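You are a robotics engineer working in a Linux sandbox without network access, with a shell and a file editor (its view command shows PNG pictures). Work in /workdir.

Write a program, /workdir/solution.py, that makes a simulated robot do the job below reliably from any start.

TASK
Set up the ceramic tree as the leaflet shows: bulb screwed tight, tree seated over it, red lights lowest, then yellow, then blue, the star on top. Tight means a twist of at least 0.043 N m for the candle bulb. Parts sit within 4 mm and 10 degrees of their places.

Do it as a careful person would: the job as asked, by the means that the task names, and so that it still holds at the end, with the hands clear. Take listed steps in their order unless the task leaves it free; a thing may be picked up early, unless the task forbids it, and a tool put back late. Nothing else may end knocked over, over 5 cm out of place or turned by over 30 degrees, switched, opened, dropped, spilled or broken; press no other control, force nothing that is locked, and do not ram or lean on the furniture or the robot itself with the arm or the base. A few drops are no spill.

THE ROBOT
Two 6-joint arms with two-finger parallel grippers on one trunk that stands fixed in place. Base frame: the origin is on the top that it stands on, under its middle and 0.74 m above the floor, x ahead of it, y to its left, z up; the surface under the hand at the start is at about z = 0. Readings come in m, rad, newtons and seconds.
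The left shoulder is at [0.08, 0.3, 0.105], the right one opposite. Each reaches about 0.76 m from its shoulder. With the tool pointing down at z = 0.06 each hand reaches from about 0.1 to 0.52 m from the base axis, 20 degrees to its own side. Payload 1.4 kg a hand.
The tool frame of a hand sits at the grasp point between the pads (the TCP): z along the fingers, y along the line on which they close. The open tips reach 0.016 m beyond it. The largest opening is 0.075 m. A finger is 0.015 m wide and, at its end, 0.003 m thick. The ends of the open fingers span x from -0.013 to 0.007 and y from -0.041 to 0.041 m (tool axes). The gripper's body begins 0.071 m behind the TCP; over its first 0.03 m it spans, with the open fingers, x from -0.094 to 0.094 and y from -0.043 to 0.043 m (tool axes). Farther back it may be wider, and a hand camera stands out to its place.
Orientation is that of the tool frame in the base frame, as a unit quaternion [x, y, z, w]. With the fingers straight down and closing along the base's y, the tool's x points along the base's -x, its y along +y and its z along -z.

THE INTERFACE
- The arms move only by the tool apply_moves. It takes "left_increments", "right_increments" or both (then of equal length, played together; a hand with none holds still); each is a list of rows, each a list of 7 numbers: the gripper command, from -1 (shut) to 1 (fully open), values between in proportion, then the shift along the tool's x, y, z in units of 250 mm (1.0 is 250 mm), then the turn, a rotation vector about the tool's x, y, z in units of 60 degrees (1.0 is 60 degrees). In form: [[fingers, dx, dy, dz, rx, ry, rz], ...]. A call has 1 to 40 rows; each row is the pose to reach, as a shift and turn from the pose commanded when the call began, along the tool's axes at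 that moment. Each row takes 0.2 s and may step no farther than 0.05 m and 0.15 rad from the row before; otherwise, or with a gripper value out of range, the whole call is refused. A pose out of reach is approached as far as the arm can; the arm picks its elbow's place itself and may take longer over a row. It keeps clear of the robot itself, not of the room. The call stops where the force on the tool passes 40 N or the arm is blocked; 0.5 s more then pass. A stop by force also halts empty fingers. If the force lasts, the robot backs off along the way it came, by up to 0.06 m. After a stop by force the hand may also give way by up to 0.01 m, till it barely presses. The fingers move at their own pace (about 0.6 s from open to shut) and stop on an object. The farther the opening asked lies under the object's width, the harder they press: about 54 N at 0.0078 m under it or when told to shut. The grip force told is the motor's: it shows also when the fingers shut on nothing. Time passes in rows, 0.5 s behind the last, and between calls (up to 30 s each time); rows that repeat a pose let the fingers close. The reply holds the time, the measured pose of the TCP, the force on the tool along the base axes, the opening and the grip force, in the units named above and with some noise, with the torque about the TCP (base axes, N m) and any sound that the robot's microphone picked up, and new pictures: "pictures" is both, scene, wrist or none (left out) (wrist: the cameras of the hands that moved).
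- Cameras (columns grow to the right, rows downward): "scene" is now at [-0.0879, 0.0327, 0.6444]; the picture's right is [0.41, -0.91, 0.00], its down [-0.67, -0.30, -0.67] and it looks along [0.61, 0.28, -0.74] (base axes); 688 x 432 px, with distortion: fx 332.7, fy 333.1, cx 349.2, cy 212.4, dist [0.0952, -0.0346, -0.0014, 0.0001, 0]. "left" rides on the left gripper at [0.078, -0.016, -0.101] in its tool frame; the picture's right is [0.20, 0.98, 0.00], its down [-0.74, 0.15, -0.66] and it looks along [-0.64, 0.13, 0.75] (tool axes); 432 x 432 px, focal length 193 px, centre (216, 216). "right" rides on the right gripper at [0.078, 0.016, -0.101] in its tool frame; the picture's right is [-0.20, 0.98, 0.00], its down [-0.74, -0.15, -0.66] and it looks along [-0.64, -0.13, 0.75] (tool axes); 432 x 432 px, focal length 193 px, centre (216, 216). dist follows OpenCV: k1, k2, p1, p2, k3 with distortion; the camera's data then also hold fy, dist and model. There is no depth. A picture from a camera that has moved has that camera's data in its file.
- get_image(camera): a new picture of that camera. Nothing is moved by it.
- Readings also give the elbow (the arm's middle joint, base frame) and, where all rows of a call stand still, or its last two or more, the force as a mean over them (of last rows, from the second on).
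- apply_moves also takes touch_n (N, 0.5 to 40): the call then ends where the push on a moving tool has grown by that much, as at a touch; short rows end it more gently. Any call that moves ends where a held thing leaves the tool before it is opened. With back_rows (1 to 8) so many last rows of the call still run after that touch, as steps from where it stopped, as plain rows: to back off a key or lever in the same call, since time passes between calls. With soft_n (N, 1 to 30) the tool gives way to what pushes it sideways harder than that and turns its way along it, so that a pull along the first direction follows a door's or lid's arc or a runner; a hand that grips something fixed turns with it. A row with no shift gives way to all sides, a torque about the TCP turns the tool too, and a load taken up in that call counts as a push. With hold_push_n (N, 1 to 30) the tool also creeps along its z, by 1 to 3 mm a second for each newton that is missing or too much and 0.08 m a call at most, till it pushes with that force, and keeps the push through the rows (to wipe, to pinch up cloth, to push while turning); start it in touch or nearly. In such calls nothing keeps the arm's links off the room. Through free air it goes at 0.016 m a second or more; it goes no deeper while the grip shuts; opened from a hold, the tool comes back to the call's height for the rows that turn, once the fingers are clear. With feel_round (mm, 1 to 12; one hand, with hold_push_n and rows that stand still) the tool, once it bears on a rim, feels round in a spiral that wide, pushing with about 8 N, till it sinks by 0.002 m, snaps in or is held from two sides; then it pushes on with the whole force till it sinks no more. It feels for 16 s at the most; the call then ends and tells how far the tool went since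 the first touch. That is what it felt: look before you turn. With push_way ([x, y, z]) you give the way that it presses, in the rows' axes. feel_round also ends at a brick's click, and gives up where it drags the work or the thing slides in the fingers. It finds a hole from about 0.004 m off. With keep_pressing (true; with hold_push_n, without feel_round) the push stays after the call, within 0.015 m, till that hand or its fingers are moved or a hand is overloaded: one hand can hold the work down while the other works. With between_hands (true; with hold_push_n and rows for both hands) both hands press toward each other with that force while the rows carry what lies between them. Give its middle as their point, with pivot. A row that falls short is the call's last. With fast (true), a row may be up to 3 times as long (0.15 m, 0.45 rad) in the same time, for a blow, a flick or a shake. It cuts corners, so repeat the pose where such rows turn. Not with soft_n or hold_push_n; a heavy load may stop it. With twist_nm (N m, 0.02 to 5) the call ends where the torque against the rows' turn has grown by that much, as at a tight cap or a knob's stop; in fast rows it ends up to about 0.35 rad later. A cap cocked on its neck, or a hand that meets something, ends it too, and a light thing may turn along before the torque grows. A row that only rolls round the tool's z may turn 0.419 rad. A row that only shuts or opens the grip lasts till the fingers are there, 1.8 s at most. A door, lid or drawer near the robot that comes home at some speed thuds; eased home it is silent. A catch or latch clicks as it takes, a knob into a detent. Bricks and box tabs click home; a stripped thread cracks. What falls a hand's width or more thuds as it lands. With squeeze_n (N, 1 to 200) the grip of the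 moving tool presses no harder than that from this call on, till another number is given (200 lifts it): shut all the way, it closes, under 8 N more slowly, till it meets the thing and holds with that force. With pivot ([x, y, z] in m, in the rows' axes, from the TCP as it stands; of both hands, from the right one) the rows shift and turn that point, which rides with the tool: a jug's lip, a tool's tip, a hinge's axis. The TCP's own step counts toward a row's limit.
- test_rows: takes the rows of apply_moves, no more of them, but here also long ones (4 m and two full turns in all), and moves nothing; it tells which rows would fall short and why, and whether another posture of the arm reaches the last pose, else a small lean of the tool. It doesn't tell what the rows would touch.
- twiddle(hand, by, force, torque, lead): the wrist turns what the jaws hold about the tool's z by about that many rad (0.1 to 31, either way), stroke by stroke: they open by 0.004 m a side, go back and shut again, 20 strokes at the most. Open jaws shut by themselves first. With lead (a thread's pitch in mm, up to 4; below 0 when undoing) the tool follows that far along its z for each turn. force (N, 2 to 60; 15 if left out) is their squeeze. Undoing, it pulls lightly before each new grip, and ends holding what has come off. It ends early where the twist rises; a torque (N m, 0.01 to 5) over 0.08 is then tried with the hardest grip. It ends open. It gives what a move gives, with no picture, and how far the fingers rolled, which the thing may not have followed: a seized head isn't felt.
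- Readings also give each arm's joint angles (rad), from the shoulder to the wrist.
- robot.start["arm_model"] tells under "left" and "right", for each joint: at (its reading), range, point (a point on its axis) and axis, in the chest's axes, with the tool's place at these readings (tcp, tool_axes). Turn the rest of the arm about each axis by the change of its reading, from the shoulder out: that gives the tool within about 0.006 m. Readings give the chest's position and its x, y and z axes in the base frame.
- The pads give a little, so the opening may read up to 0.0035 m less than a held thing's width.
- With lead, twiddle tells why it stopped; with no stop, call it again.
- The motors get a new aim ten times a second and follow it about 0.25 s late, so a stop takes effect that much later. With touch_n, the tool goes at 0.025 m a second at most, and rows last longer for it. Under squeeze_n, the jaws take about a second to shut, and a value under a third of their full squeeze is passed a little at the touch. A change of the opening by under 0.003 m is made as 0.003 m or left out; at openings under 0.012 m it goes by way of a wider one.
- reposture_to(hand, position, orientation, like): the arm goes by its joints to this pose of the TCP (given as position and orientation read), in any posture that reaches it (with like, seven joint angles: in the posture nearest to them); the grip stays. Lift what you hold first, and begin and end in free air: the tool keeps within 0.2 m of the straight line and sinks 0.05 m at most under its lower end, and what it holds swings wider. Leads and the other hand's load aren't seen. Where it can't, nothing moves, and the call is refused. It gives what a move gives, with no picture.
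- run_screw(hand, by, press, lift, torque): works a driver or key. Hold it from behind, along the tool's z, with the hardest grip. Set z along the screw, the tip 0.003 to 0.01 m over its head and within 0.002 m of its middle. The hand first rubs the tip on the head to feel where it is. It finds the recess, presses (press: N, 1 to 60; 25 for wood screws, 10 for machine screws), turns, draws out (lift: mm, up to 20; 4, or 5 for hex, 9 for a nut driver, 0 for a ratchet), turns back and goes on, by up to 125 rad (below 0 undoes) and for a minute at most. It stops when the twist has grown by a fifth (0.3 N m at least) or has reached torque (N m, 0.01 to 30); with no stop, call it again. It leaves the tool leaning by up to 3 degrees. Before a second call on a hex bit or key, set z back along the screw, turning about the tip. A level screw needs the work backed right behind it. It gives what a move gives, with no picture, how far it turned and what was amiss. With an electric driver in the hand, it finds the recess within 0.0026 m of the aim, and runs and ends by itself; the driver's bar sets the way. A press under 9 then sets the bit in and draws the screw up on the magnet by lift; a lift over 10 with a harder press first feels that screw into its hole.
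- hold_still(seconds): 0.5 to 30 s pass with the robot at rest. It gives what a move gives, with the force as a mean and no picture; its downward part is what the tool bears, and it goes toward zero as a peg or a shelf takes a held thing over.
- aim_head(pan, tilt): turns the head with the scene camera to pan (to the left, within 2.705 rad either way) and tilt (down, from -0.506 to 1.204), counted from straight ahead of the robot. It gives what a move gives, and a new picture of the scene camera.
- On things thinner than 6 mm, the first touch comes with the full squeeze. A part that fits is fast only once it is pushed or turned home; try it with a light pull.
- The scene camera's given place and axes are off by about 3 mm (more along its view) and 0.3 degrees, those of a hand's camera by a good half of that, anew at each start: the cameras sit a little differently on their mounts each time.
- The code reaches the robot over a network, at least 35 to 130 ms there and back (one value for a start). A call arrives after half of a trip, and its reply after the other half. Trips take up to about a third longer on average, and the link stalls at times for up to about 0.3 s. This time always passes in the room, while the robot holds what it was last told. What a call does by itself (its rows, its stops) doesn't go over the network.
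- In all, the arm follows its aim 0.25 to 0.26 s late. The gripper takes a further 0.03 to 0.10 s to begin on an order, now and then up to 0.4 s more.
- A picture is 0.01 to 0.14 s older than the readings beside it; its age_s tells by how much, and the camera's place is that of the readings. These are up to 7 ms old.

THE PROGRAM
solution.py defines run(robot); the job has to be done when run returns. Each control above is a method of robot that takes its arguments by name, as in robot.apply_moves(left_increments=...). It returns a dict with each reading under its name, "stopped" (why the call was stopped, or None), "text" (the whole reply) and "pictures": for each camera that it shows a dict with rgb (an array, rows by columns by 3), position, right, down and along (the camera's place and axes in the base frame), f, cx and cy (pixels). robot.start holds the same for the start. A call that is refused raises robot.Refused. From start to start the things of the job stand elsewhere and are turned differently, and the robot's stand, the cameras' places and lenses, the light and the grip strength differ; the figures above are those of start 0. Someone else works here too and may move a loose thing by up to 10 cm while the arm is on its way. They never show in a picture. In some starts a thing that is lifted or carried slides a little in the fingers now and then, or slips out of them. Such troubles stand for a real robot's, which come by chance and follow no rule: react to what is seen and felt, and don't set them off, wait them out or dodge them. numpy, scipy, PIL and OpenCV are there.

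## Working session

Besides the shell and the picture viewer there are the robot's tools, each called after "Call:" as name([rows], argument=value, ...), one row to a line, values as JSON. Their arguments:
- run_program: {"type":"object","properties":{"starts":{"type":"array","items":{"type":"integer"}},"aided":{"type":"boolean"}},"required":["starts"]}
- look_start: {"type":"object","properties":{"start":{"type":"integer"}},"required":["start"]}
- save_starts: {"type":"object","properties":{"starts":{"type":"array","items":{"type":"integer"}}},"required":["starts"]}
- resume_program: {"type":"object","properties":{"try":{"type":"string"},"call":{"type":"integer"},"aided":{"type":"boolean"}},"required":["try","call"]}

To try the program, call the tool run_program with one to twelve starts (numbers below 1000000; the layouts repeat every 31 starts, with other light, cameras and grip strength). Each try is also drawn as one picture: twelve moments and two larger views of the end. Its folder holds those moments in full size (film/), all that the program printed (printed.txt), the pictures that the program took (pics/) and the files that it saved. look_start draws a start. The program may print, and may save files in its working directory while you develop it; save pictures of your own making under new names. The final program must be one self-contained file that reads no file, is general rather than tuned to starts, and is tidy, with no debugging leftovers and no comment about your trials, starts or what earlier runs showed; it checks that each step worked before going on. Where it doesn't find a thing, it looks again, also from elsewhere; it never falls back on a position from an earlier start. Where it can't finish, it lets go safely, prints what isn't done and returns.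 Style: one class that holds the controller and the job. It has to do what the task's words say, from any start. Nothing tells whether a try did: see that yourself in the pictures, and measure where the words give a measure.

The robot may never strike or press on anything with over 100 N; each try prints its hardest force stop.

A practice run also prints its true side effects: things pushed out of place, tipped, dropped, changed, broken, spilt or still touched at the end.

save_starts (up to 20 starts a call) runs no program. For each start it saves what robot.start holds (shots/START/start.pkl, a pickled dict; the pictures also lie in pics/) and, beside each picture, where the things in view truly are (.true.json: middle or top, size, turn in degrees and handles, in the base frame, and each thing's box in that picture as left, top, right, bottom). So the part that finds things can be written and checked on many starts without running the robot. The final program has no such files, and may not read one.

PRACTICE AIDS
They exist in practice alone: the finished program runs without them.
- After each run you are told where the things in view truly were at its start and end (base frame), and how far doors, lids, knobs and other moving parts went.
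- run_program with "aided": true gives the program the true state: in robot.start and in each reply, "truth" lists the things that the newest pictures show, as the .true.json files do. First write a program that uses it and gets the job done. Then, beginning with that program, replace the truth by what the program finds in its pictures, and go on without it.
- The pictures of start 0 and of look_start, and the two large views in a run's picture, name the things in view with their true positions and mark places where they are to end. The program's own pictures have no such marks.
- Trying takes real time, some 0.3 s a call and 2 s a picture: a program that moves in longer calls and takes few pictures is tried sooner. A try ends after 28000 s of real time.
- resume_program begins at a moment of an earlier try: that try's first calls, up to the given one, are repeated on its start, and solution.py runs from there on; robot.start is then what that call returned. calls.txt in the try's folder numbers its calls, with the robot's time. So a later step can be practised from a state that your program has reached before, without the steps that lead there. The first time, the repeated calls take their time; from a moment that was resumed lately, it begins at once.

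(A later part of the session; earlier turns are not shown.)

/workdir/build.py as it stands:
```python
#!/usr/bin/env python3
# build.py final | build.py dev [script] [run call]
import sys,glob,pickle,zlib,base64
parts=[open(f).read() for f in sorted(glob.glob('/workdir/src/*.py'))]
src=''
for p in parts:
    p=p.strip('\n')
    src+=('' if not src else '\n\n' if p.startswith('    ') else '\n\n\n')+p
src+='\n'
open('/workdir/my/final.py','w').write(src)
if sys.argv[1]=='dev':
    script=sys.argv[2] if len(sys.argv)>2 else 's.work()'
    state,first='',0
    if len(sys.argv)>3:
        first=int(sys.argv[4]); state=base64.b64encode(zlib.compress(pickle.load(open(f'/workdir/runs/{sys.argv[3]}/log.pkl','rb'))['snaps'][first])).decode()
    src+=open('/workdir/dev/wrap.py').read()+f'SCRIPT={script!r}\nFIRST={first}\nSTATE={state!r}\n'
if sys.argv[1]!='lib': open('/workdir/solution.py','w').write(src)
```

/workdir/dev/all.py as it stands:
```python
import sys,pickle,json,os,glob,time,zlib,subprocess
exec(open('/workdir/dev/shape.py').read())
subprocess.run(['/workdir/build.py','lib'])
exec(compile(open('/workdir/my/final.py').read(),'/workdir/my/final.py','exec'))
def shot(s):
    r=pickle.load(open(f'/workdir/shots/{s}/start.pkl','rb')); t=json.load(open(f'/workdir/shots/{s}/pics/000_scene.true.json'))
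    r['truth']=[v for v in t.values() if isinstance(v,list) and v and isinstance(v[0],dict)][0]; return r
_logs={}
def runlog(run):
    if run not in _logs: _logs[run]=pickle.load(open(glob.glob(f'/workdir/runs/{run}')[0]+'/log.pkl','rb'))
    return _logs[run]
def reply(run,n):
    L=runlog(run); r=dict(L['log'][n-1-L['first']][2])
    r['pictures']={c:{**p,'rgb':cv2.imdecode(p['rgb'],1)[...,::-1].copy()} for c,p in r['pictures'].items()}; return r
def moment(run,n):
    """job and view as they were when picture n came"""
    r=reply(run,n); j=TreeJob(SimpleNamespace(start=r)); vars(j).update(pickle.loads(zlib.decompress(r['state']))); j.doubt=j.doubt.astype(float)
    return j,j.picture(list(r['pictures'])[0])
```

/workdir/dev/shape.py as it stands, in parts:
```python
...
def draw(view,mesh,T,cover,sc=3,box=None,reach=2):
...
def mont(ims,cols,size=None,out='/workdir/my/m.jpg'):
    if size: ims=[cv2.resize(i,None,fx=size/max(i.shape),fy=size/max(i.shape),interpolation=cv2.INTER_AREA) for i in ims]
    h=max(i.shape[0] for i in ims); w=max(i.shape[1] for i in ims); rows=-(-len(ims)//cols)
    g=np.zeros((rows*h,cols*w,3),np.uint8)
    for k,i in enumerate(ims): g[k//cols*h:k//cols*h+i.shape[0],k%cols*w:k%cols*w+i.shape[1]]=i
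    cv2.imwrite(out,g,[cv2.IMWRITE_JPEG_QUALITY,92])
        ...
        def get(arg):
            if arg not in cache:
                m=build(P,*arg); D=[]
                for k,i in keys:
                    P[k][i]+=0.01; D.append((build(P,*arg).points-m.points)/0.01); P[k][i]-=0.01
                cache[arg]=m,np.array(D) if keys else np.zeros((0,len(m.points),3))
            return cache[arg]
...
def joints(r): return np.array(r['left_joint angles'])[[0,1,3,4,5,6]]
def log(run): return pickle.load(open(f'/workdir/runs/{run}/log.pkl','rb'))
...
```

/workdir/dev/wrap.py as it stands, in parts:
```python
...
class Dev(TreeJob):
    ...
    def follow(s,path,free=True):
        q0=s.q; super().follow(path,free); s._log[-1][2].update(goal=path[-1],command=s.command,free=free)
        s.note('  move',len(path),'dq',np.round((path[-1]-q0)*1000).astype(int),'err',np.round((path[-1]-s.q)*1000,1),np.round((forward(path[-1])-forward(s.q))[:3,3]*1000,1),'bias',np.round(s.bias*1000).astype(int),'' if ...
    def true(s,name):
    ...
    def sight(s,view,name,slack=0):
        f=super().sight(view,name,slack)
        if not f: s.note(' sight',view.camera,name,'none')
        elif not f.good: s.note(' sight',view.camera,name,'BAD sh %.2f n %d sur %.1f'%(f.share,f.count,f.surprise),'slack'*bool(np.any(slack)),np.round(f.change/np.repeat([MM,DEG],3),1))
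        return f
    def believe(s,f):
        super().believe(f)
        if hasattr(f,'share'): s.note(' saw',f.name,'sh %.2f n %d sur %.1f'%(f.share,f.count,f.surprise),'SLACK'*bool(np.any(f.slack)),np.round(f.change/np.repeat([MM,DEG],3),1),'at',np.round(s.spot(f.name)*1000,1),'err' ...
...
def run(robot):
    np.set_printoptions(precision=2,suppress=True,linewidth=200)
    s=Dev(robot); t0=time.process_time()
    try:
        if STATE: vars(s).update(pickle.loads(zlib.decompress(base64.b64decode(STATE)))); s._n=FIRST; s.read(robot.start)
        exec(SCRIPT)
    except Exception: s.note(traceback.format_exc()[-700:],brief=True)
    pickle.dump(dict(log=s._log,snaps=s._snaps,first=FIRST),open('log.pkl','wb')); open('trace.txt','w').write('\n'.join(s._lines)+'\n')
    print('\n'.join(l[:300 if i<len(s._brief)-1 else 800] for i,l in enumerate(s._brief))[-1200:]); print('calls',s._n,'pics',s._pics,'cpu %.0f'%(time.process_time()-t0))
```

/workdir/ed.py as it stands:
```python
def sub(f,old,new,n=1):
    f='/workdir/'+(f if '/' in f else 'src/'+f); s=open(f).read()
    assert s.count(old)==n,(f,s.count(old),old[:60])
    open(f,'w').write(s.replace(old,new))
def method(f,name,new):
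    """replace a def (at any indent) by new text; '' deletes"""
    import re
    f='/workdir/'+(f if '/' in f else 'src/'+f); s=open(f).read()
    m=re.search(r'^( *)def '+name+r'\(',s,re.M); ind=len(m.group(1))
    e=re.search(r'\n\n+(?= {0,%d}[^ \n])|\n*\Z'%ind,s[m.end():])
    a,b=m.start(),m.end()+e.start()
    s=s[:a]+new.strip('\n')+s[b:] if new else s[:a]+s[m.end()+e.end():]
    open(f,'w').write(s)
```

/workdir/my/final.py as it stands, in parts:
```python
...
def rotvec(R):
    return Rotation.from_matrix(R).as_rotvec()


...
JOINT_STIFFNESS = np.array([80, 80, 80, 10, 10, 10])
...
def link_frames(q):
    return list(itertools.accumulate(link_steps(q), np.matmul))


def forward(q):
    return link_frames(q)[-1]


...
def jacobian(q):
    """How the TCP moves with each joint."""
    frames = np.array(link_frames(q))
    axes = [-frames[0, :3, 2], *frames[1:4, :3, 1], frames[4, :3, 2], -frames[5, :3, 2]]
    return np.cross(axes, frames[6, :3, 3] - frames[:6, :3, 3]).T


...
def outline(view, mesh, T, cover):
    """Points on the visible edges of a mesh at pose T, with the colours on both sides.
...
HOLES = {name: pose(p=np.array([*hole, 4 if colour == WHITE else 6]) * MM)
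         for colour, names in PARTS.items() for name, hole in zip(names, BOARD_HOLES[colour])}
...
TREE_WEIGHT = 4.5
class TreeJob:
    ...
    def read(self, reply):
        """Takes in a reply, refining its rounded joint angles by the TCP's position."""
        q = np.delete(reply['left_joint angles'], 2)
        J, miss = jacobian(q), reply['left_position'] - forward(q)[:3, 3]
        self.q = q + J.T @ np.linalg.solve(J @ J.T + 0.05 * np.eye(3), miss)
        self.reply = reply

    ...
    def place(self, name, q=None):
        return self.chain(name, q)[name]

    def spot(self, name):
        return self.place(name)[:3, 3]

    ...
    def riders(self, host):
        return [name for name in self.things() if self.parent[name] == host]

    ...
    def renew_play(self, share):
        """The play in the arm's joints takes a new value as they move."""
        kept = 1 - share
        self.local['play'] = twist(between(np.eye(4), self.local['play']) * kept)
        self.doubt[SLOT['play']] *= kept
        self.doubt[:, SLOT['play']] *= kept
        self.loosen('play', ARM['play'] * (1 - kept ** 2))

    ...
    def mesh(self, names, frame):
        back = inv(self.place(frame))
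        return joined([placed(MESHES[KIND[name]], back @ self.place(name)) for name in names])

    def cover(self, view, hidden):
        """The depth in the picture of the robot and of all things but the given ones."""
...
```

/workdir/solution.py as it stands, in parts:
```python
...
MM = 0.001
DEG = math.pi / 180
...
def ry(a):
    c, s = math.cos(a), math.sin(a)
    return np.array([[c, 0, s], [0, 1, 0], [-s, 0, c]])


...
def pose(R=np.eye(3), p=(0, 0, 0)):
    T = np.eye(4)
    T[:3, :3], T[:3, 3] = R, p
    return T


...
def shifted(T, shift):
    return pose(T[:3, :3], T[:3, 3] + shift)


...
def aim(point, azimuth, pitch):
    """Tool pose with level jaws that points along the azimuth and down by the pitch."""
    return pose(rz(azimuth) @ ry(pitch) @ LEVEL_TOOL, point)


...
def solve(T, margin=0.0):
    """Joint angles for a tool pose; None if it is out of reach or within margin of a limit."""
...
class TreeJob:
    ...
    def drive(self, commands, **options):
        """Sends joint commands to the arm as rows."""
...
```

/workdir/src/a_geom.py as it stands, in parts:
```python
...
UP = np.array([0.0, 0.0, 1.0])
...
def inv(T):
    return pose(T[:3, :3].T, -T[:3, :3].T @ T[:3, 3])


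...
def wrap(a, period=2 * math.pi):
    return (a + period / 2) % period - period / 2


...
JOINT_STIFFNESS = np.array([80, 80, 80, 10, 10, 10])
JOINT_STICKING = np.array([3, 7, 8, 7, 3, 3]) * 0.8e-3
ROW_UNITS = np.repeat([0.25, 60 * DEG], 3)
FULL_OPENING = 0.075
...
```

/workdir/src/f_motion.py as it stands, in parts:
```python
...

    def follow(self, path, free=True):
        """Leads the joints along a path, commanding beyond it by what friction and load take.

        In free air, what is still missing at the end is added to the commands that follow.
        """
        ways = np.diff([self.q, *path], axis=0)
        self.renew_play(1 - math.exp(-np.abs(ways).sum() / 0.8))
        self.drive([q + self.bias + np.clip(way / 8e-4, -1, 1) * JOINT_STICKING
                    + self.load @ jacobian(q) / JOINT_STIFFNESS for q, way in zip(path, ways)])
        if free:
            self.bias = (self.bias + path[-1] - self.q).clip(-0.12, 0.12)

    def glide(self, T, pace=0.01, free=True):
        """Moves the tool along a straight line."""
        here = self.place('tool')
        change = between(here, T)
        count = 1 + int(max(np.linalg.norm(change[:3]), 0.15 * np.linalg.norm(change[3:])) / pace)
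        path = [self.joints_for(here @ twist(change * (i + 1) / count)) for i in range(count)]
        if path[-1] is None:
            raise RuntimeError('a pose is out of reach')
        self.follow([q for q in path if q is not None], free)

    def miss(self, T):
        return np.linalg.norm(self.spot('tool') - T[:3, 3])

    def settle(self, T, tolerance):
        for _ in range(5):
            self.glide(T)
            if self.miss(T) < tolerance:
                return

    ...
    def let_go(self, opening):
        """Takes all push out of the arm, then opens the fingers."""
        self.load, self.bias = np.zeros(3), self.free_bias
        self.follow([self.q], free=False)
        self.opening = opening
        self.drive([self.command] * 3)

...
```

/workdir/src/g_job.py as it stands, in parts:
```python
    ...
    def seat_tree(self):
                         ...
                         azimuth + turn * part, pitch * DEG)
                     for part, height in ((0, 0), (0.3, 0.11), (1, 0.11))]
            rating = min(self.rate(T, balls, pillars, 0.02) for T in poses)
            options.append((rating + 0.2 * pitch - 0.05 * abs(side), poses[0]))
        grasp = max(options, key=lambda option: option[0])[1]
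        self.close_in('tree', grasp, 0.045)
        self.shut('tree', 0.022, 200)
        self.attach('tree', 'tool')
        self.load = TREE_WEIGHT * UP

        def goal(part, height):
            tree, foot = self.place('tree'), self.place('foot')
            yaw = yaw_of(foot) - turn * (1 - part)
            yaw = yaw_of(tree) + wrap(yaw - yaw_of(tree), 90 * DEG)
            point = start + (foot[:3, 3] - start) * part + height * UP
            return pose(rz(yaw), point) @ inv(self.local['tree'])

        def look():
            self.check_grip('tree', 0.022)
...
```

```bash
cd /workdir; cat > /tmp/t1.py <<'E'
exec(open('/workdir/dev/all.py').read())
np.set_printoptions(precision=1)
L=runlog('015_start8')['log']; c0=None; q0=None
def J6(q):
    f=np.array(link_frames(q)); axes=np.array([-f[0,:3,2],*f[1:4,:3,1],f[4,:3,2],-f[5,:3,2]]); return np.vstack([jacobian(q),axes.T])
for n,(c,k,r) in enumerate(L,1):
    cm=r.get('command',c0)
    tau=-J6(r['q']).T@np.r_[r.get('left_mean force',r['left_contact_force']),r['left_torque']]
    if c0 is not None and (n<17 or 83<n<111):
        d=(forward(cm)-forward(r['q']))[:3,3]*1000
        print(n,'lead',' '.join('%5.1f'%x for x in (cm-r['q'])*1000),'| tau/K',' '.join('%5.1f'%x for x in tau/JOINT_STIFFNESS*1000),'| cart',d,'dc',(forward(cm)-forward(c0))[:3,3]*1000)
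    c0=cm; q0=r['q']
E
python3 /tmp/t1.py; cat dev/ex2r.py dev/ex3r.py
```

```text
3 lead   2.5   1.6  -0.8  -0.3   1.2   1.6 | tau/K  -1.4  -9.1 -18.6 -120.2   1.5  -6.4 | cart [-0.5 -1.2 -0.5] dc [ 0.5 -2.4 -0.1]
4 lead   2.5   1.7  -0.8  -0.3   1.2   1.6 | tau/K  -0.1   2.2   1.5   5.8  -3.0  -1.9 | cart [-0.5 -1.2 -0.6] dc [0. 0. 0.]
5 lead   3.6  -1.0 -10.1   4.3   2.5   4.7 | tau/K   1.9  11.3  32.1 209.6  -3.7  -1.2 | cart [-0.  -2.2  3.9] dc [-10.1  -2.6  10.9]
6 lead   4.2  -1.0 -12.2   4.3   2.3   4.8 | tau/K  -0.6  -3.4  -1.4   1.4   1.0  -1.0 | cart [ 0.1 -2.7  4.7] dc [0. 0. 0.]
7 lead   3.4   7.7   0.2  -3.7   1.4   3.0 | tau/K  -0.7   5.5   4.9  19.0  -2.4   6.7 | cart [-0.5 -1.9 -3.9] dc [ 14.6  -9.2 -25.5]
8 lead   5.1  -3.6  -2.2  -0.5   6.0   3.4 | tau/K   6.2  -4.3   0.8  22.1 -13.4   2.0 | cart [-0.6 -2.2  3. ] dc [-5.4  2.4 -5.1]
9 lead   3.8   1.6  -0.9  -0.8   4.5   3.5 | tau/K   3.2 -14.4 -21.8 -120.3  -8.4   5.7 | cart [-0.6 -1.6 -0.4] dc [3.5 0.  6.1]
10 lead   5.3   3.6   1.3  -2.1   3.5   1.8 | tau/K   4.4   3.5   4.3  20.7 -10.5   4.0 | cart [-1.4 -2.2 -2.2] dc [-3.  -2.5 -8.6]
11 lead  -0.2   3.6 -14.6   7.3   0.1  -1.0 | tau/K  -3.5  -0.9  -6.9 -49.8   8.8  -0.5 | cart [ 1.4 -0.7  2.6] dc [3.5 4.1 6.5]
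12 lead  -0.2   3.7 -14.9   8.0   0.1  -1.0 | tau/K   0.5  -6.9  -8.9 -47.2  -0.5   1.9 | cart [ 1.4 -0.6  2.6] dc [0. 0. 0.]
13 lead   1.6   0.8  11.6 -13.7  -0.2   0.9 | tau/K   0.4  -5.8 -11.9 -74.6   0.2   1.3 | cart [-0.4 -1.  -3.1] dc [  8.5  -7.2 -18.3]
14 lead   4.0   2.6  -6.9  14.5   0.7   0.2 | tau/K  -2.8   7.1  15.7  94.0   8.8  -5.8 | cart [-2.4 -1.1 -0.8] dc [-6.2  1.6 -2.9]
15 lead  -0.0   1.7   7.9  -5.0  -0.7   3.1 | tau/K   0.6  -6.3 -17.8 -117.4  -1.5   2.5 | cart [-0.8  0.2 -3.4] dc [ 2.3  1.7 -2.2]
16 lead   0.4   2.1   8.1  -5.0   0.1   3.2 | tau/K  -2.4   2.5   3.8  21.9  11.8  -0.7 | cart [-0.9  0.2 -3.6] dc [0. 0. 0.]
84 lead  -2.4   7.6  -6.4   1.3   1.4   0.9 | tau/K   3.6  -3.4  -8.9 -56.0  -6.4   7.3 | cart [ 1.4  1.  -1.4] dc [268.9 122.    6.8]
85 lead  -2.0  -1.1   3.5  -3.3   1.0   1.3 | tau/K  -4.9  14.2  32.8 198.7   4.6 -18.6 | cart [ 0.3  1.  -0.4] dc [-0.7 -1.3  0.3]
86 lead  -0.7  -2.3   0.9  -2.8   1.3   1.2 | tau/K  -1.5   2.6   9.8  67.2   1.5  -9.5 | cart [0.6 0.3 1. ] dc [0. 0. 0.]
87 lead  -2.4  -8.3   6.7 -10.3  -2.7  -2.2 | tau/K   2.2 -11.8 -21.7 -123.4   4.9  14.1 | cart [0.9 0.5 2.2] dc [ -2.2   2.4 -10.8]
88 lead  -4.2   0.4   2.0  -2.9  -2.3   1.6 | tau/K   6.6 -15.5 -33.3 -193.9 -13.0  32.9 | cart [ 0.6  1.4 -0.7] dc [ 1.8 -0.6 -0.4]
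89 lead  -2.0 -10.5   8.8  -7.0  -2.6  -4.1 | tau/K   1.1   6.2  10.9  60.6  -3.1  -9.0 | cart [-0.4  0.7  2.3] dc [-1.6  0.1  0.8]
90 lead  -3.1  -2.2 -10.0   7.3  -4.4  -3.1 | tau/K  -1.4  -6.7  -7.8 -31.8   3.6   4.2 | cart [0.7 0.6 3.5] dc [0.4 1.  0.8]
91 lead   2.4  -0.4  -7.0   5.3   3.0   0.9 | tau/K   0.3  -8.4  -9.3 -36.4   1.8   4.7 | cart [ 0.3 -0.8  2.2] dc [ 0.2 -3.   1.2]
92 lead   2.3  -0.8  -5.9   4.7   3.0   0.9 | tau/K   1.1  -3.6  -6.2 -33.7   1.2   6.8 | cart [ 0.1 -0.7  2. ] dc [0. 0. 0.]
93 lead   2.0 -10.9   4.9  -8.0   2.6  -4.1 | tau/K   0.7   2.9   8.3  54.1  -3.8  -5.4 | cart [ 0.5 -0.6  4. ] dc [-0.7  0.6 -6.4]
94 lead  -1.2  -9.7  -6.8  -1.5  -2.0  -0.5 | tau/K   2.1  -5.6  -3.3  -3.9  -6.3   4.4 | cart [ 2.  -0.4  6.6] dc [3.8 0.  5.2]
95 lead   1.1   3.5  -9.2   5.4  -1.6  -1.5 | tau/K  -5.9   3.1   8.0  48.4  12.5  -8.0 | cart [ 0.7 -1.   0.9] dc [ -7.3   0.5 -11.4]
96 lead  -0.3   0.4   4.7  -8.6   0.2  -5.0 | tau/K   3.6  -4.2  -8.6 -47.7  -6.6   0.6 | cart [ 0.7  0.1 -1.1] dc [ 9.8 -1.6  9.4]
97 lead  -2.9  -8.1   1.5  -6.0  -3.5  -1.1 | tau/K  -0.0   0.5   9.6  72.6  -2.1  -8.7 | cart [1.2 0.5 3.4] dc [-8.   3.  -6.4]
98 lead  -2.9  -8.1   1.5  -6.0  -3.5  -1.1 | tau/K  -3.2  -0.9   6.0  49.5   6.9  -6.6 | cart [1.2 0.5 3.4] dc [0. 0. 0.]
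99 lead  -3.0   5.3  -4.5  -1.4  -5.6  -5.4 | tau/K   5.1 -14.8 -35.4 -208.4  -5.0  21.2 | cart [ 1.3  0.3 -1. ] dc [ 3.5 -0.5  2.2]
100 lead  -3.3   2.7   4.3  -7.2  -8.0  -3.1 | tau/K   3.3   1.4  -5.2 -46.8 -10.6   8.2 | cart [ 0.5  0.2 -2.4] dc [-0.8 -1.4 -6.1]
101 lead  -2.9  -9.8   0.7  -9.6  -1.8  -5.5 | tau/K  -0.8  -9.6  -5.4   1.6   6.1  -1.1 | cart [2.2 0.7 4.8] dc [ 0.6  2.  10.3]
102 lead   0.1  -5.8   8.1 -10.7   4.0   0.7 | tau/K  -7.8   8.4  28.2 180.2  21.5 -28.5 | cart [0.7 0.4 0.9] dc [ 0.2 -2.1 -4.4]
103 lead  -1.1   5.8  -6.8   3.8  -0.2   1.2 | tau/K  -3.7  -2.8  -6.3 -39.2   8.6   5.3 | cart [ 0.8  0.2 -0.7] dc [ 0.1  3.3 -2.5]
104 lead  -1.6   5.7  -6.8   3.8  -2.0   1.2 | tau/K   0.0  -4.0  -6.2 -29.4   2.9  -2.3 | cart [ 0.8  0.2 -0.7] dc [0. 0. 0.]
105 lead   0.3  -3.5   3.1  -2.3   0.7  -2.1 | tau/K   1.9   2.0   3.7  19.2  -8.6  -0.8 | cart [-0.2  0.1  0.7] dc [-1.5 -4.2  2.6]
106 lead  -3.9  -8.8   7.4  -5.4  -3.2  -0.8 | tau/K   1.7   1.4  10.8  77.1  -8.0  -6.0 | cart [-0.2  1.4  1.9] dc [ 0.   5.6 -1.7]
107 lead  -1.5  -2.8 -12.5  11.5  -1.7   1.0 | tau/K   2.8  -1.0  -2.6 -15.0  -5.9   2.2 | cart [0.5 0.2 4.4] dc [-0.5 -4.3  2.3]
108 lead  -2.0  -3.9  -0.4   1.2   2.6   4.4 | tau/K  -5.7  -4.0  -4.2 -13.4  16.6  -0.9 | cart [0.2 1.2 1.9] dc [1.6 4.1 2.8]
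109 lead   1.3  -3.9  -0.4  -1.0  -0.7   3.3 | tau/K   6.1 -14.2 -31.8 -181.5  -5.9  24.6 | cart [ 0.3 -0.9  1.9] dc [-2.1 -4.2 -6.7]
110 lead   1.4  -2.3  -1.9  -0.3  -0.7   3.2 | tau/K   0.7  -5.7  -8.8 -43.6   0.9   6.5 | cart [ 0.4 -1.1  1.7] dc [0. 0. 0.]
def run(robot):
    np.set_printoptions(precision=4,suppress=True,linewidth=150)
    b=Bot2(robot)
    q=ik(pose(rz(-0.3)@ry(np.radians(50))@R0,[0.5,0.2,0.14]))
    b.absolute(q); print(b.r['text'])
    for i in range(3): b.call('hold_still',seconds=2); b.r['qc']=b.qc
    d=np.array([0.002,0.004,-0.006,0.004,0.004,0.004])
    for sg,n in ((1,12),(-1,20),(1,16)):
        for i in range(n): b.cq(b.qc+sg*d)
    for i in range(3): b.call('hold_still',seconds=3); b.r['qc']=b.qc
    for ax in range(3):
        for sg,n in ((1,8),(-1,12),(1,8)):
            for i in range(n):
                T=fk(b.qc); T[ax,3]+=sg*0.002; b.cq(ik(T))
    b.save()
HAND=np.array([[0,0.04,0.016],[0,-0.04,0.016],[0.1,0.06,-0.07],[0.1,-0.06,-0.07],[0,0.06,-0.07],[0,-0.06,-0.07],[0.1,0,-0.13],[0.044,0,-0.17]])
def safe(q):
    P=apply(fk(q),HAND)
    return P[:,2].min()>0.095 and P[:,1].min()>-0.1 and P[:,0].max()<0.66 and P[:,0].min()>0.13
def run(robot):
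    np.set_printoptions(precision=4,suppress=True,linewidth=150)
    b=Bot2(robot); rng=np.random.default_rng(1)
    b.call('aim_head',pan=0.1,tilt=0.8)
    tr=b.r['truth']; pegs=np.array([t['centre'] for t in tr if t['name']=='peg light'])
    tree=np.array([t['centre'] for t in tr if t['name']=='glazed tree'])
    q=ik(pose(rz(-0.3)@ry(np.radians(70))@R0,[0.4,0.22,0.16]))
    b.absolute(q)
    qs=[]
    while len(qs)<44:
        q=rng.uniform([-0.2,-0.5,0.5,-0.8,0.5,-1.7],[1.3,1.3,2.4,1.45,2.6,1.7])
        if not safe(q): continue
        C=inv(fk(q)@CAM)
        P=apply(C,pegs if len(qs)<32 else tree+[[0,0,-0.07],[0,0,0.09]]); uv=P[:,:2]/P[:,2:]*193+216
        if P[:,2].min()<0.08 or np.linalg.norm(P,axis=1).mean()>(0.25 if len(qs)<32 else 0.3): continue
        if uv.min()<15 or uv[:,0].max()>417 or uv[:,1].max()>(185 if len(qs)<32 else 290): continue
        if len(qs)>=32 and (uv[:,0].max()>245 or uv[:,0].min()<190) and uv[:,1].max()>180: continue
        qs.append(q)
    while qs:
        i=int(np.argmin([np.abs(q-b.qc).sum() for q in qs])); q=qs.pop(i)
        if not all(safe(b.qc+(q-b.qc)*t) for t in np.linspace(0.1,0.9,9)):
            m=(b.qc+q)/2; m[1]-=0.3; b.cq(m)
        b.cq(q,hold=2,pictures='wrist')
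        if b.r['stopped']: break
    b.save()
```

```bash
cd /workdir; cat > /tmp/t1.py <<'E'
exec(open('/workdir/dev/all.py').read())
np.set_printoptions(precision=1)
L=log('005_start8'); c0=None
for n,(c,k,r) in enumerate(L):
    if 'qc' not in r: continue
    cm=r['qc']; q=joints(r)
    if c0 is not None and (12<n<24 or 55<n<72 or 84<n<98 or 114<n<130):
        d=(forward(cm)[:3,3]-r['left_position'])*1000
        print(n,'dc',' '.join('%3.0f'%x for x in (cm-c0)*1000),'| lead',' '.join('%3.0f'%x for x in (cm-q)*1000),'| cart',d,r['left_contact_force'])
    c0=cm
E
python3 /tmp/t1.py | tr -s ' '
```

```text
13 dc 2 4 -6 4 4 4 | lead 2 1 -1 3 3 8 | cart [-0.5 -0.9 -0.6] [-2.6, 1.3, -4.0]
14 dc 2 4 -6 4 4 4 | lead 2 5 -7 7 2 5 | cart [-0. -1. -0.5] [-0.5, 0.6, -0.7]
15 dc 2 4 -6 4 4 4 | lead 4 5 -2 -2 3 2 | cart [ 0.7 -1.8 -0.9] [-1.6, 0.5, -1.0]
16 dc 2 4 -6 4 4 4 | lead 6 2 2 1 7 6 | cart [-0.7 -1.9 -1.9] [-1.7, 0.9, -0.6]
17 dc -2 -4 6 -4 -4 -4 | lead 4 -0 8 -3 3 2 | cart [-1. -1.1 -2. ] [1.3, 0.1, 1.1]
18 dc -2 -4 6 -4 -4 -4 | lead 7 -4 7 -4 6 5 | cart [-1.4 -2. -0.7] [5.6, -2.3, 1.4]
19 dc -2 -4 6 -4 -4 -4 | lead 2 -8 10 -8 -2 -1 | cart [-0.7 -0.8 1. ] [1.2, 0.4, -0.3]
20 dc -2 -4 6 -4 -4 -4 | lead 2 -10 9 -5 -2 -0 | cart [-1.3 -0.5 1.7] [1.8, -0.5, 0.0]
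21 dc -2 -4 6 -4 -4 -4 | lead -0 -11 11 -11 -6 -4 | cart [-0.6 -0.4 1.6] [1.3, 0.4, 0.4]
22 dc -2 -4 6 -4 -4 -4 | lead 1 -8 3 -4 2 -4 | cart [-0.1 0.4 2.3] [1.4, -0.9, 0.1]
23 dc -2 -4 6 -4 -4 -4 | lead 1 -8 6 -5 1 1 | cart [-0.4 -0.2 2.2] [6.0, -2.1, 2.2]
56 dc -1 8 -10 2 -1 -1 | lead 2 0 1 1 0 -1 | cart [-0.3 -0.8 -0.2] [-4.4, 1.0, -1.0]
57 dc -1 8 -10 2 -1 -1 | lead 0 3 -2 1 -0 -2 | cart [ 0.2 -0.2 -0.9] [-1.8, 0.5, -0.8]
58 dc -1 8 -10 2 -1 -1 | lead -1 3 -5 4 -1 -3 | cart [ 0.4 -0.4 -0.5] [-1.9, -0.5, -0.1]
59 dc -1 8 -10 2 -1 -1 | lead -2 4 -2 1 -2 -4 | cart [ 0.6 0.2 -0.8] [-1.9, -0.3, -0.2]
60 dc -1 8 -10 2 -1 -1 | lead -1 5 -2 -1 -2 -4 | cart [ 1.2 0.3 -1.4] [-1.7, 0.3, -1.2]
61 dc -1 8 -10 2 -1 -1 | lead -2 8 -4 -1 -3 -5 | cart [ 1.3 0.2 -1.6] [-1.8, 0.4, -0.3]
62 dc -1 8 -10 2 -1 -1 | lead -1 6 -7 1 -4 -6 | cart [ 1.7 0.3 -0.6] [-2.3, -0.6, -2.5]
63 dc -1 8 -10 3 -1 -1 | lead -4 7 -8 4 -4 -7 | cart [ 1.9 1.1 -0.2] [-0.1, -0.5, -1.9]
64 dc 1 -8 10 -3 1 1 | lead -3 -1 -2 1 -4 -6 | cart [0.7 0.6 0.6] [3.4, -1.0, 0.5]
65 dc 1 -8 10 -2 1 1 | lead -2 -4 3 -1 -3 -5 | cart [-0.2 0.7 1.2] [1.4, -1.0, -0.2]
66 dc 1 -8 10 -2 1 1 | lead -3 -3 -0 -4 -2 -4 | cart [0.8 0.7 1.9] [2.9, 0.0, 1.0]
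67 dc 1 -8 10 -2 1 1 | lead -2 -6 1 -1 -2 -4 | cart [0.1 0.3 2.6] [4.7, -2.9, 1.9]
68 dc 1 -8 10 -2 1 1 | lead -1 -5 0 -1 -1 -3 | cart [0.1 0.2 2.6] [2.3, 0.0, -0.9]
69 dc 1 -8 10 -2 1 1 | lead -1 -9 5 -4 -0 -2 | cart [-0.2 0.3 2.5] [2.6, 0.2, 0.8]
70 dc 1 -8 10 -2 1 1 | lead 1 -8 9 -6 -2 -2 | cart [-1. 0.2 1. ] [1.3, -0.3, 0.4]
71 dc 1 -8 10 -2 1 1 | lead 2 -8 7 -7 1 -1 | cart [-0.7 -0.4 2.1] [3.0, -0.4, 0.9]
85 dc -5 -2 2 -0 -3 -4 | lead -5 -2 5 -2 -6 -7 | cart [-0.8 1.4 -1.1] [-0.5, -0.4, -0.3]
86 dc -5 -2 2 -0 -3 -4 | lead -3 -2 6 -2 -4 -4 | cart [-0.8 0.3 -0.4] [1.3, -0.7, -0.2]
87 dc -5 -2 2 -0 -3 -4 | lead -2 -3 2 -0 -3 -5 | cart [-0.4 0.7 0.9] [2.2, -1.2, 1.3]
88 dc -5 -2 2 -0 -3 -4 | lead -6 -5 3 -1 -5 -9 | cart [0. 1.5 1.2] [2.2, -0.5, 0.7]
89 dc -5 -1 2 -0 -3 -4 | lead -4 -6 5 -1 -5 -7 | cart [-0.5 1.5 1.3] [0.5, -0.6, 0.8]
90 dc -5 -1 2 -0 -3 -4 | lead -3 -5 -3 0 -5 -8 | cart [0.4 0.8 3.1] [2.5, 0.0, 1.0]
91 dc -5 -1 2 -0 -3 -4 | lead -5 -6 -1 -0 -6 -8 | cart [0.1 1.4 3.4] [0.8, -1.4, -0.6]
92 dc 5 1 -2 0 3 4 | lead -2 -7 -3 0 -3 -4 | cart [0.2 0.4 3.6] [0.7, -0.2, 0.2]
93 dc 5 1 -2 0 3 4 | lead 0 -5 -4 0 -2 -2 | cart [ 0.4 -0. 3.2] [0.4, -0.2, -0.8]
94 dc 5 1 -2 0 3 4 | lead 0 -4 -3 0 1 -3 | cart [0.5 0.4 2.5] [-1.1, 0.5, -1.1]
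95 dc 5 2 -2 0 3 4 | lead -1 -2 1 -0 -0 -3 | cart [0.1 0.7 0.5] [-1.4, 0.4, -1.0]
96 dc 5 2 -2 0 3 4 | lead -1 -1 -1 -0 1 -1 | cart [ 0.4 -0.1 0.5] [0.2, 0.7, 1.1]
97 dc 5 2 -2 0 3 4 | lead 2 1 -3 0 3 -0 | cart [ 0.6 -0.7 0.5] [-1.4, 0.4, -0.9]
115 dc 0 0 -8 8 0 0 | lead -4 -7 -5 3 -5 -8 | cart [0. 1.4 4.2] [0.1, -1.0, -1.0]
116 dc 0 0 -8 8 0 0 | lead -4 -7 -4 2 -5 -8 | cart [0.4 1.4 4.3] [-0.2, -0.9, -2.0]
117 dc 0 0 -8 8 0 0 | lead -4 -7 -2 0 -5 -8 | cart [0.4 1.4 3.7] [0.1, -1.0, -0.1]
118 dc 0 0 -8 8 0 0 | lead -6 -7 -2 -3 -7 -8 | cart [0.7 1.7 3.2] [0.1, -0.1, -2.3]
119 dc -0 0 -8 8 0 -0 | lead -6 -4 0 -2 -5 -6 | cart [0.5 1.7 2.6] [-3.9, 0.7, -3.2]
120 dc 0 -0 8 -8 0 0 | lead -2 -5 3 -6 -5 -6 | cart [0.3 0.8 1.2] [4.7, -0.6, 2.4]
121 dc -0 -0 8 -8 0 0 | lead -4 -5 3 -6 -5 -6 | cart [0.4 1.1 1.8] [1.4, -0.5, 1.6]
122 dc 0 -0 8 -8 0 0 | lead -2 -5 3 -7 -5 -6 | cart [0.6 0.9 1.7] [0.7, -0.9, 0.1]
123 dc 0 -0 8 -8 0 0 | lead -2 -5 0 -4 -5 -6 | cart [0.8 0.7 2.4] [2.8, -0.9, 1.0]
124 dc 0 -0 8 -8 0 0 | lead -1 -5 1 -3 -3 -5 | cart [ 0.6 -0.1 2.3] [3.9, -1.7, 1.6]
125 dc 0 -0 8 -8 0 0 | lead -2 -5 -1 -2 -3 -5 | cart [0.6 0.1 3.1] [2.9, -0.9, 1.3]
126 dc 0 0 8 -8 0 0 | lead -2 -5 -0 -3 -3 -5 | cart [0.7 0.3 3. ] [-0.5, -0.6, -0.4]
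127 dc 0 0 8 -8 0 0 | lead 1 -3 1 -2 -2 -3 | cart [-0.1 -0.5 1.9] [7.0, -1.4, 1.6]
128 dc 0 0 8 -8 0 0 | lead -4 -5 2 -3 -3 -5 | cart [0.1 1.4 2.1] [-4.1, 0.7, -0.5]
129 dc -0 0 8 -8 0 0 | lead -2 -5 0 -1 -3 -5 | cart [0. 0.5 2.2] [1.3, 0.0, 1.0]
```

```bash
cd /workdir; cat > /tmp/exp.py <<'E'
rng=np.random.default_rng(0)
T0=aim((0.47,0.22,0.15),-0.5,48*DEG)
s.drive([solve(T0)]); s._log[-1][2].update(command=s.command)
for rows in (1,3,8):
    for size in (0.7,2,6):
        T=T0
        for i in range(25):
            d=rng.normal(size=3)*size*MM-0.15*(T-T0)[:3,3]
            s.drive([solve(shifted(T,d*(k+1)/rows)) for k in range(rows)]); T=shifted(T,d)
            s._log[-1][2].update(command=s.command,tag=(rows,size))
for rows in (1,5):
    for i in range(25):
        U=T0@pose(ry(rng.normal()*0.01))
        s.drive(list(np.linspace(s.command,solve(U),rows+1)[1:]))
        s._log[-1][2].update(command=s.command,tag=(rows,'rot'))
E
./build.py dev "$(cat /tmp/exp.py)"; sed -i 's/        exec(SCRIPT)/        exec(SCRIPT,{**globals(),"s":s})/' dev/wrap.py solution.py
```

```text
(no output)
```

Call:
run_program(starts=[8], aided=true)

```text
start 8: the program ran to its end; ended at 418 s after 276 calls; force stops 0; side effects: none; picture: runs/016_start8/film.png
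truly, at the start (base frame, m): tree foot middle [0.563, -0.011, 0.027], turned -172.0 degrees; glazed tree middle [0.762, 0.0, 0.094], turned -173.0 degrees; peg light middle [0.419, 0.097, 0.022], turned -180.0 degrees; peg light middle [0.379, 0.056, 0.022], turned -180.0 degrees; peg light middle [0.339, 0.016, 0.022], turned -180.0 degrees; peg light middle [0.299, 0.096, 0.022], turned -180.0 degrees; peg light middle [0.419, 0.017, 0.022], turned -180.0 degrees; peg light middle [0.379, 0.096, 0.022], turned -180.0 degrees; peg light middle [0.339, 0.056, 0.022], turned -180.0 degrees; peg light middle [0.299, 0.016, 0.022], turned -180.0 degrees; peg light middle [0.419, 0.057, 0.022], turned -180.0 degrees; peg light middle [0.379, 0.016, 0.022], turned -180.0 degrees; peg light middle [0.339, 0.096, 0.022], turned -180.0 degrees; peg light middle [0.299, 0.056, 0.022], turned -180.0 degrees; tree star middle [0.254, 0.021, 0.035], turned -180.0 degrees; candle bulb middle [0.254, 0.086, 0.029], turned -180.0 degrees
truly, at the end (base frame, m): tree foot middle [0.563, -0.011, 0.027], turned -172.0 degrees; glazed tree middle [0.762, 0.0, 0.094], turned -173.0 degrees; peg light middle [0.419, 0.097, 0.022], turned -180.0 degrees; peg light middle [0.379, 0.056, 0.022], turned -180.0 degrees; peg light middle [0.339, 0.016, 0.022], turned -180.0 degrees; peg light middle [0.299, 0.096, 0.022], turned -180.0 degrees; peg light middle [0.419, 0.017, 0.022], turned -180.0 degrees; peg light middle [0.379, 0.096, 0.022], turned -180.0 degrees; peg light middle [0.339, 0.056, 0.022], turned -180.0 degrees; peg light middle [0.299, 0.016, 0.022], turned -180.0 degrees; peg light middle [0.419, 0.057, 0.022], turned -180.0 degrees; peg light middle [0.379,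 0.016, 0.022], turned -180.0 degrees; peg light middle [0.339, 0.096, 0.022], turned -180.0 degrees; peg light middle [0.299, 0.056, 0.022], turned -180.0 degrees; tree star middle [0.254, 0.021, 0.035], turned -180.0 degrees; candle bulb middle [0.254, 0.086, 0.029], turned -180.0 degrees

calls 276 pics 0 cpu 1
```

```bash
cd /workdir; cat > /tmp/t1.py <<'E'
exec(open('/workdir/dev/all.py').read())
L=[r for _,_,r in runlog('016_start8')['log']]
C=np.array([forward(r['command']) for r in L]); Q=np.array([forward(r['q']) for r in L])
lead=np.c_[(C-Q)[:,:3,3],[rotvec(c[:3,:3]@q[:3,:3].T) for c,q in zip(C,Q)]]*1000
dc=np.diff(C[:,:3,3],axis=0)*1000
tags=[r.get('tag') for r in L]
for t in dict.fromkeys(tags[1:]):
    i=np.array([k for k,x in enumerate(tags) if x==t]); dl=lead[i]-lead[i-1]
    print(t,'mean',lead[i].mean(0),'std',lead[i].std(0),'dstd',dl.std(0)[:3],'slope',[round(np.polyfit(dc[i-1,a],dl[:,a],1)[0],2) for a in range(3)] if t[1]!='rot' else '', np.std([L[k]['left_contact_force'] for k in i],0))
for k in list(range(1,14))+list(range(151,165)): print(dc[k-1],(Q[k]-Q[k-1])[:3,3]*1000,lead[k])
E
python3 /tmp/t1.py | tr -s ' ' | sed 's/np.float64//g'
```

```text
(1, 0.7) mean [-0.09 -1.27 1.37 -1.45 -3.38 -4.19] std [0.67 0.52 0.69 0.41 2.1 1.41] dstd [0.7 0.48 0.48] slope [(0.59), (0.57), (0.51)] [1.31 0.61 0.74]
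(1, 2) mean [ 0. -0.44 0.7 -1.25 -1.14 -1.25] std [0.91 0.79 1.17 0.68 3.27 1.1 ] dstd [1.12 0.78 1.33] slope [(0.29), (0.33), (0.34)] [1.45 0.65 0.99]
(1, 6) mean [ 0.77 -0.49 0.74 -0.93 -1.57 -0.99] std [1.11 0.84 2.13 1.11 4.94 1.66] dstd [1.64 1.21 3. ] slope [(0.09), (0.12), (0.07)] [2.5 0.55 1.28]
(3, 0.7) mean [ 0.44 -0.23 0.15 -0.75 -0.76 -1.64] std [0.85 0.6 1.32 0.7 2.11 1.44] dstd [0.68 0.51 0.77] slope [(0.09), (0.24), (-0.04)] [1.67 0.46 1.03]
(3, 2) mean [ 0.7 -0.1 0.16 -0.3 -1.22 -1.33] std [0.91 0.74 0.77 0.71 2.35 1.37] dstd [1.09 0.76 0.96] slope [(0.22), (0.2), (0.25)] [1.31 0.65 0.81]
(3, 6) mean [ 0.26 -0.12 0.64 -0.66 -1.05 -1.21] std [0.98 0.91 1.18 0.9 3.86 1.76] dstd [1.26 1.11 1.96] slope [(0.06), (0.1), (0.1)] [1.25 0.72 0.71]
(8, 0.7) mean [ 0.41 -0.28 0.58 -0.77 -2.31 -1.56] std [0.7 0.42 0.79 0.46 1.97 1.08] dstd [0.58 0.69 1.11] slope [(-0.01), (0.12), (-0.21)] [1.34 0.45 0.84]
(8, 2) mean [ 0.41 -0.33 0.3 -1.26 -2.02 -0.86] std [0.58 0.52 1.35 0.64 2.76 1.49] dstd [0.86 0.57 1.49] slope [(0.47), (0.26), (0.34)] [1.53 0.67 1.11]
(8, 6) mean [ 0.15 -0.22 0.23 -0.93 -1.67 -1.26] std [0.88 0.67 1.23 0.87 3.35 1.91] dstd [1.25 0.95 1.42] slope [(0.07), (0.07), (-0.01)] [1.27 0.65 0.7 ]
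(1, 'rot') mean [ 0.8 -0.31 0.58 -1.1 -3.12 -1.43] std [0.59 0.49 0.82 2.34 3.59 1.42] dstd [0.73 0.4 1.07] slope [1.65 0.57 1.15]
(5, 'rot') mean [ 0.57 -0.63 -0.17 -0.28 -1.31 -2.9 ] std [0.62 0.43 0.91 2.92 3.66 2.05] dstd [0.85 0.59 0.95] slope [1.29 0.58 0.89]
[ 0.09 -0.09 0.45] [0. 0. 0.] [ 0.31 -2.33 2.86 -1.82 -6.53 -7.43]
[ 0.06 -0.36 0.19] [-0.16 -0.65 0.08] [ 0.53 -2.04 2.97 -1.62 -6.45 -5.84]
[ 0.89 0.73 -0.59] [0. 0. 0.] [ 1.42 -1.31 2.38 -1.62 -6.45 -5.84]
[-1.04 -0.48 0.02] [ 0.21 -0.18 0.09] [ 0.17 -1.61 2.31 -1.32 -5.19 -5.48]
[-1.63 -0.12 -0.88] [-0.61 -0.71 0.17] [-0.85 -1.02 1.26 -1.27 -4.3 -3.61]
[-0.27 -0.33 -0.1 ] [-0.01 0. -0.08] [-1.11 -1.36 1.25 -1.3 -4.51 -3.62]
[0.57 0.83 0.05] [ 0.09 0.4 -0. ] [-0.62 -0.93 1.29 -1.6 -4.43 -4.61]
[ 1.16 -0.49 0.38] [ 0.24 -0.25 0.05] [ 0.3 -1.17 1.62 -1.35 -4.14 -4.06]
[ 0.66 0.11 -0.45] [-0.01 -0.16 0. ] [ 0.96 -0.89 1.17 -1.23 -4.12 -3.67]
[-0.72 -0.29 0.29] [-0.21 0.42 0.2 ] [ 0.46 -1.61 1.26 -1.58 -4.11 -4.62]
[-0.67 -0.07 -0.02] [0. 0. 0.] [-0.22 -1.68 1.24 -1.58 -4.11 -4.62]
[0.51 0.24 0.35] [0. 0. 0.] [ 0.3 -1.44 1.59 -1.58 -4.11 -4.62]
[-0.4 -0.04 0.6 ] [ 0.06 -0.03 0.65] [-0.16 -1.46 1.53 -1.56 -4.26 -4.61]
[-10.22 -18.11 -9.91] [-10.74 -16.37 -13.36] [ 0.83 -0.42 3.05 -1.35 -5.71 -1.55]
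[-0.1 -0.29 -0.67] [0.4 0. 1.23] [ 0.32 -0.71 1.15 -1.27 -4.68 -1.65]
[-0.64 0.82 -0.05] [-0.25 0.57 0.17] [-0.07 -0.46 0.93 -0.88 -3.32 -2.94]
[ 0.63 -1.03 -1.34] [ 0.02 -0.8 -0.22] [ 0.54 -0.7 -0.18 -0.8 -2.3 -1.03]
[-0.75 0.83 0.97] [0.06 0.47 0.24] [-0.27 -0.33 0.55 -1.05 -1.74 -2.19]
[ 0.33 -0.66 -0.02] [-0.09 -0.4 0. ] [ 0.15 -0.59 0.53 -0.76 -1.82 -1.19]
[-0.16 -0.24 -1.68] [-0.23 -0.25 -0.9 ] [ 0.22 -0.57 -0.25 -1.22 -2.36 -0.55]
[-0.53 -0.09 1.39] [-0.87 -0.06 -0.51] [ 0.56 -0.6 1.65 -0.16 -4.28 -1.81]
[ 0.26 1.03 -0.16] [ 0.54 -0.02 0.63] [ 0.29 0.45 0.86 -1.25 -2.15 -2.41]
[-0.07 -2.83 0.47] [-0.13 -1.31 0. ] [ 0.36 -1.07 1.33 -0.7 -2.78 -0.12]
[ 0.5 1.56 -0.27] [ 0.12 0.8 -0.01] [ 0.75 -0.31 1.07 -0.99 -2.81 -2.07]
[ 0.11 -0.4 -0.71] [ 0.13 -0.8 0.12] [ 0.73 0.08 0.24 -0.47 -0.86 -0.18]
[-0.47 -0.09 1.17] [-0.21 -0.06 0.41] [ 0.47 0.04 1. -0.61 -2.13 0.05]
[ 0.1 -0.39 0.14] [0.58 0.27 1.4 ] [-0.01 -0.62 -0.26 -0.49 0.4 -0.84]
```

```bash
cd /workdir; python3 - <<'E'
from ed import *
sub('a_geom.py','JOINT_STICKING = np.array([3, 7, 8, 7, 3, 3]) * 0.8e-3\n','')
method('f_motion.py','follow','''
    def follow(self, path, free=True):
        """Leads the joints along a path, commanding beyond it by what the soft joints give.

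        In free air, part of what is missing at the end is added to the commands that follow.
        """
        self.renew_play(1 - math.exp(-np.abs(np.diff([self.q, *path], axis=0)).sum() / 0.8))
        lead = self.bias + self.load @ jacobian(path[-1]) / JOINT_STIFFNESS
        self.drive(path + np.linspace(self.command - self.q, lead, len(path) + 1)[1:])
        if free:
            self.bias = (self.bias + 0.6 * (path[-1] - self.q)).clip(-0.12, 0.12)
''')
sub('f_motion.py','count = 1 + int(max(np.linalg.norm(change[:3]), 0.15 * np.linalg.norm(change[3:])) / pace)','count = 4 + int(max(np.linalg.norm(change[:3]), 0.15 * np.linalg.norm(change[3:])) / pace)')
sub('f_motion.py',"return np.linalg.norm(self.spot('tool') - T[:3, 3])","return np.linalg.norm((self.spot('tool') - T[:3, 3]) * [1, 1, 0.5])")
sub('f_motion.py','''        for _ in range(5):
            self.glide(T)''','''        for _ in range(7):
            self.glide(T)''')
sub('f_motion.py',"self.follow([self.q], free=False)","self.follow([self.q] * 3, free=False)")
sub('g_job.py',"        self.load = TREE_WEIGHT * UP\n","        self.load = TREE_WEIGHT * UP\n        self.follow([self.q] * 8, free=False)\n")
sub('dev/wrap.py',"""'dq',np.round((path[-1]-q0)*1000).astype(int),'err',np.round((path[-1]-s.q)*1000,1),np.round((forward(path[-1])-forward(s.q))[:3,3]*1000,1),""","""'by',np.round((forward(path[-1])-forward(q0))[:3,3]*1000,1),'err',np.round((forward(path[-1])-forward(s.q))[:3,3]*1000,1),""")
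E
cat > dev/ov.py <<'E'
# ov.py run cols size n:name[:full] ...
exec(open('/workdir/dev/all.py').read())
run,cols,size=sys.argv[1],int(sys.argv[2]),int(sys.argv[3]); ims=[]
for a in sys.argv[4:]:
    n,*rest=a.split(':'); j,v=moment(run,int(n))
    if not rest: im=(255*(v.rgb[...,::-1].clip(0,255)/255)**0.8).astype(np.uint8); txt=a
    else:
        for name in rest[0].replace('_',' ').split(','):
            f=j.sight(v,name); own=[name]+[p for p in j.riders(name) if p in HOLES]; m=j.mesh(own,name); cv=j.cover(v,own)
            T=f.pose if f and 'e' not in rest[1:] else inv(j.place(v.camera))@j.place(name)
            if f and f.good: j.believe(f)
        box=(0,0)+v.rgb.shape[1::-1] if 'f' in rest[1:] else None
        l=outline(v,m,T,cv); ext=max(np.ptp(l.uv,axis=0))+20 if box is None else max(box)
        im=draw(v,m,T,cv,sc=size/ext,box=box); txt=a+(' %.2f'%f.share if f else '')
    if v.camera=='left': im=im[::-1,::-1] if j.place('left')[2,1]>0 else im
    im=np.ascontiguousarray(im); cv2.putText(im,txt,(3,14),0,0.5,(0,255,255),1); ims.append(im)
mont(ims,cols,size)
E
python3 dev/ov.py 015_start8 3 400 80:board,bulb 110:foot,bulb 140:foot,bulb 140:foot:f 78:board:f 59:tree:f
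```

```text
(no output)
```

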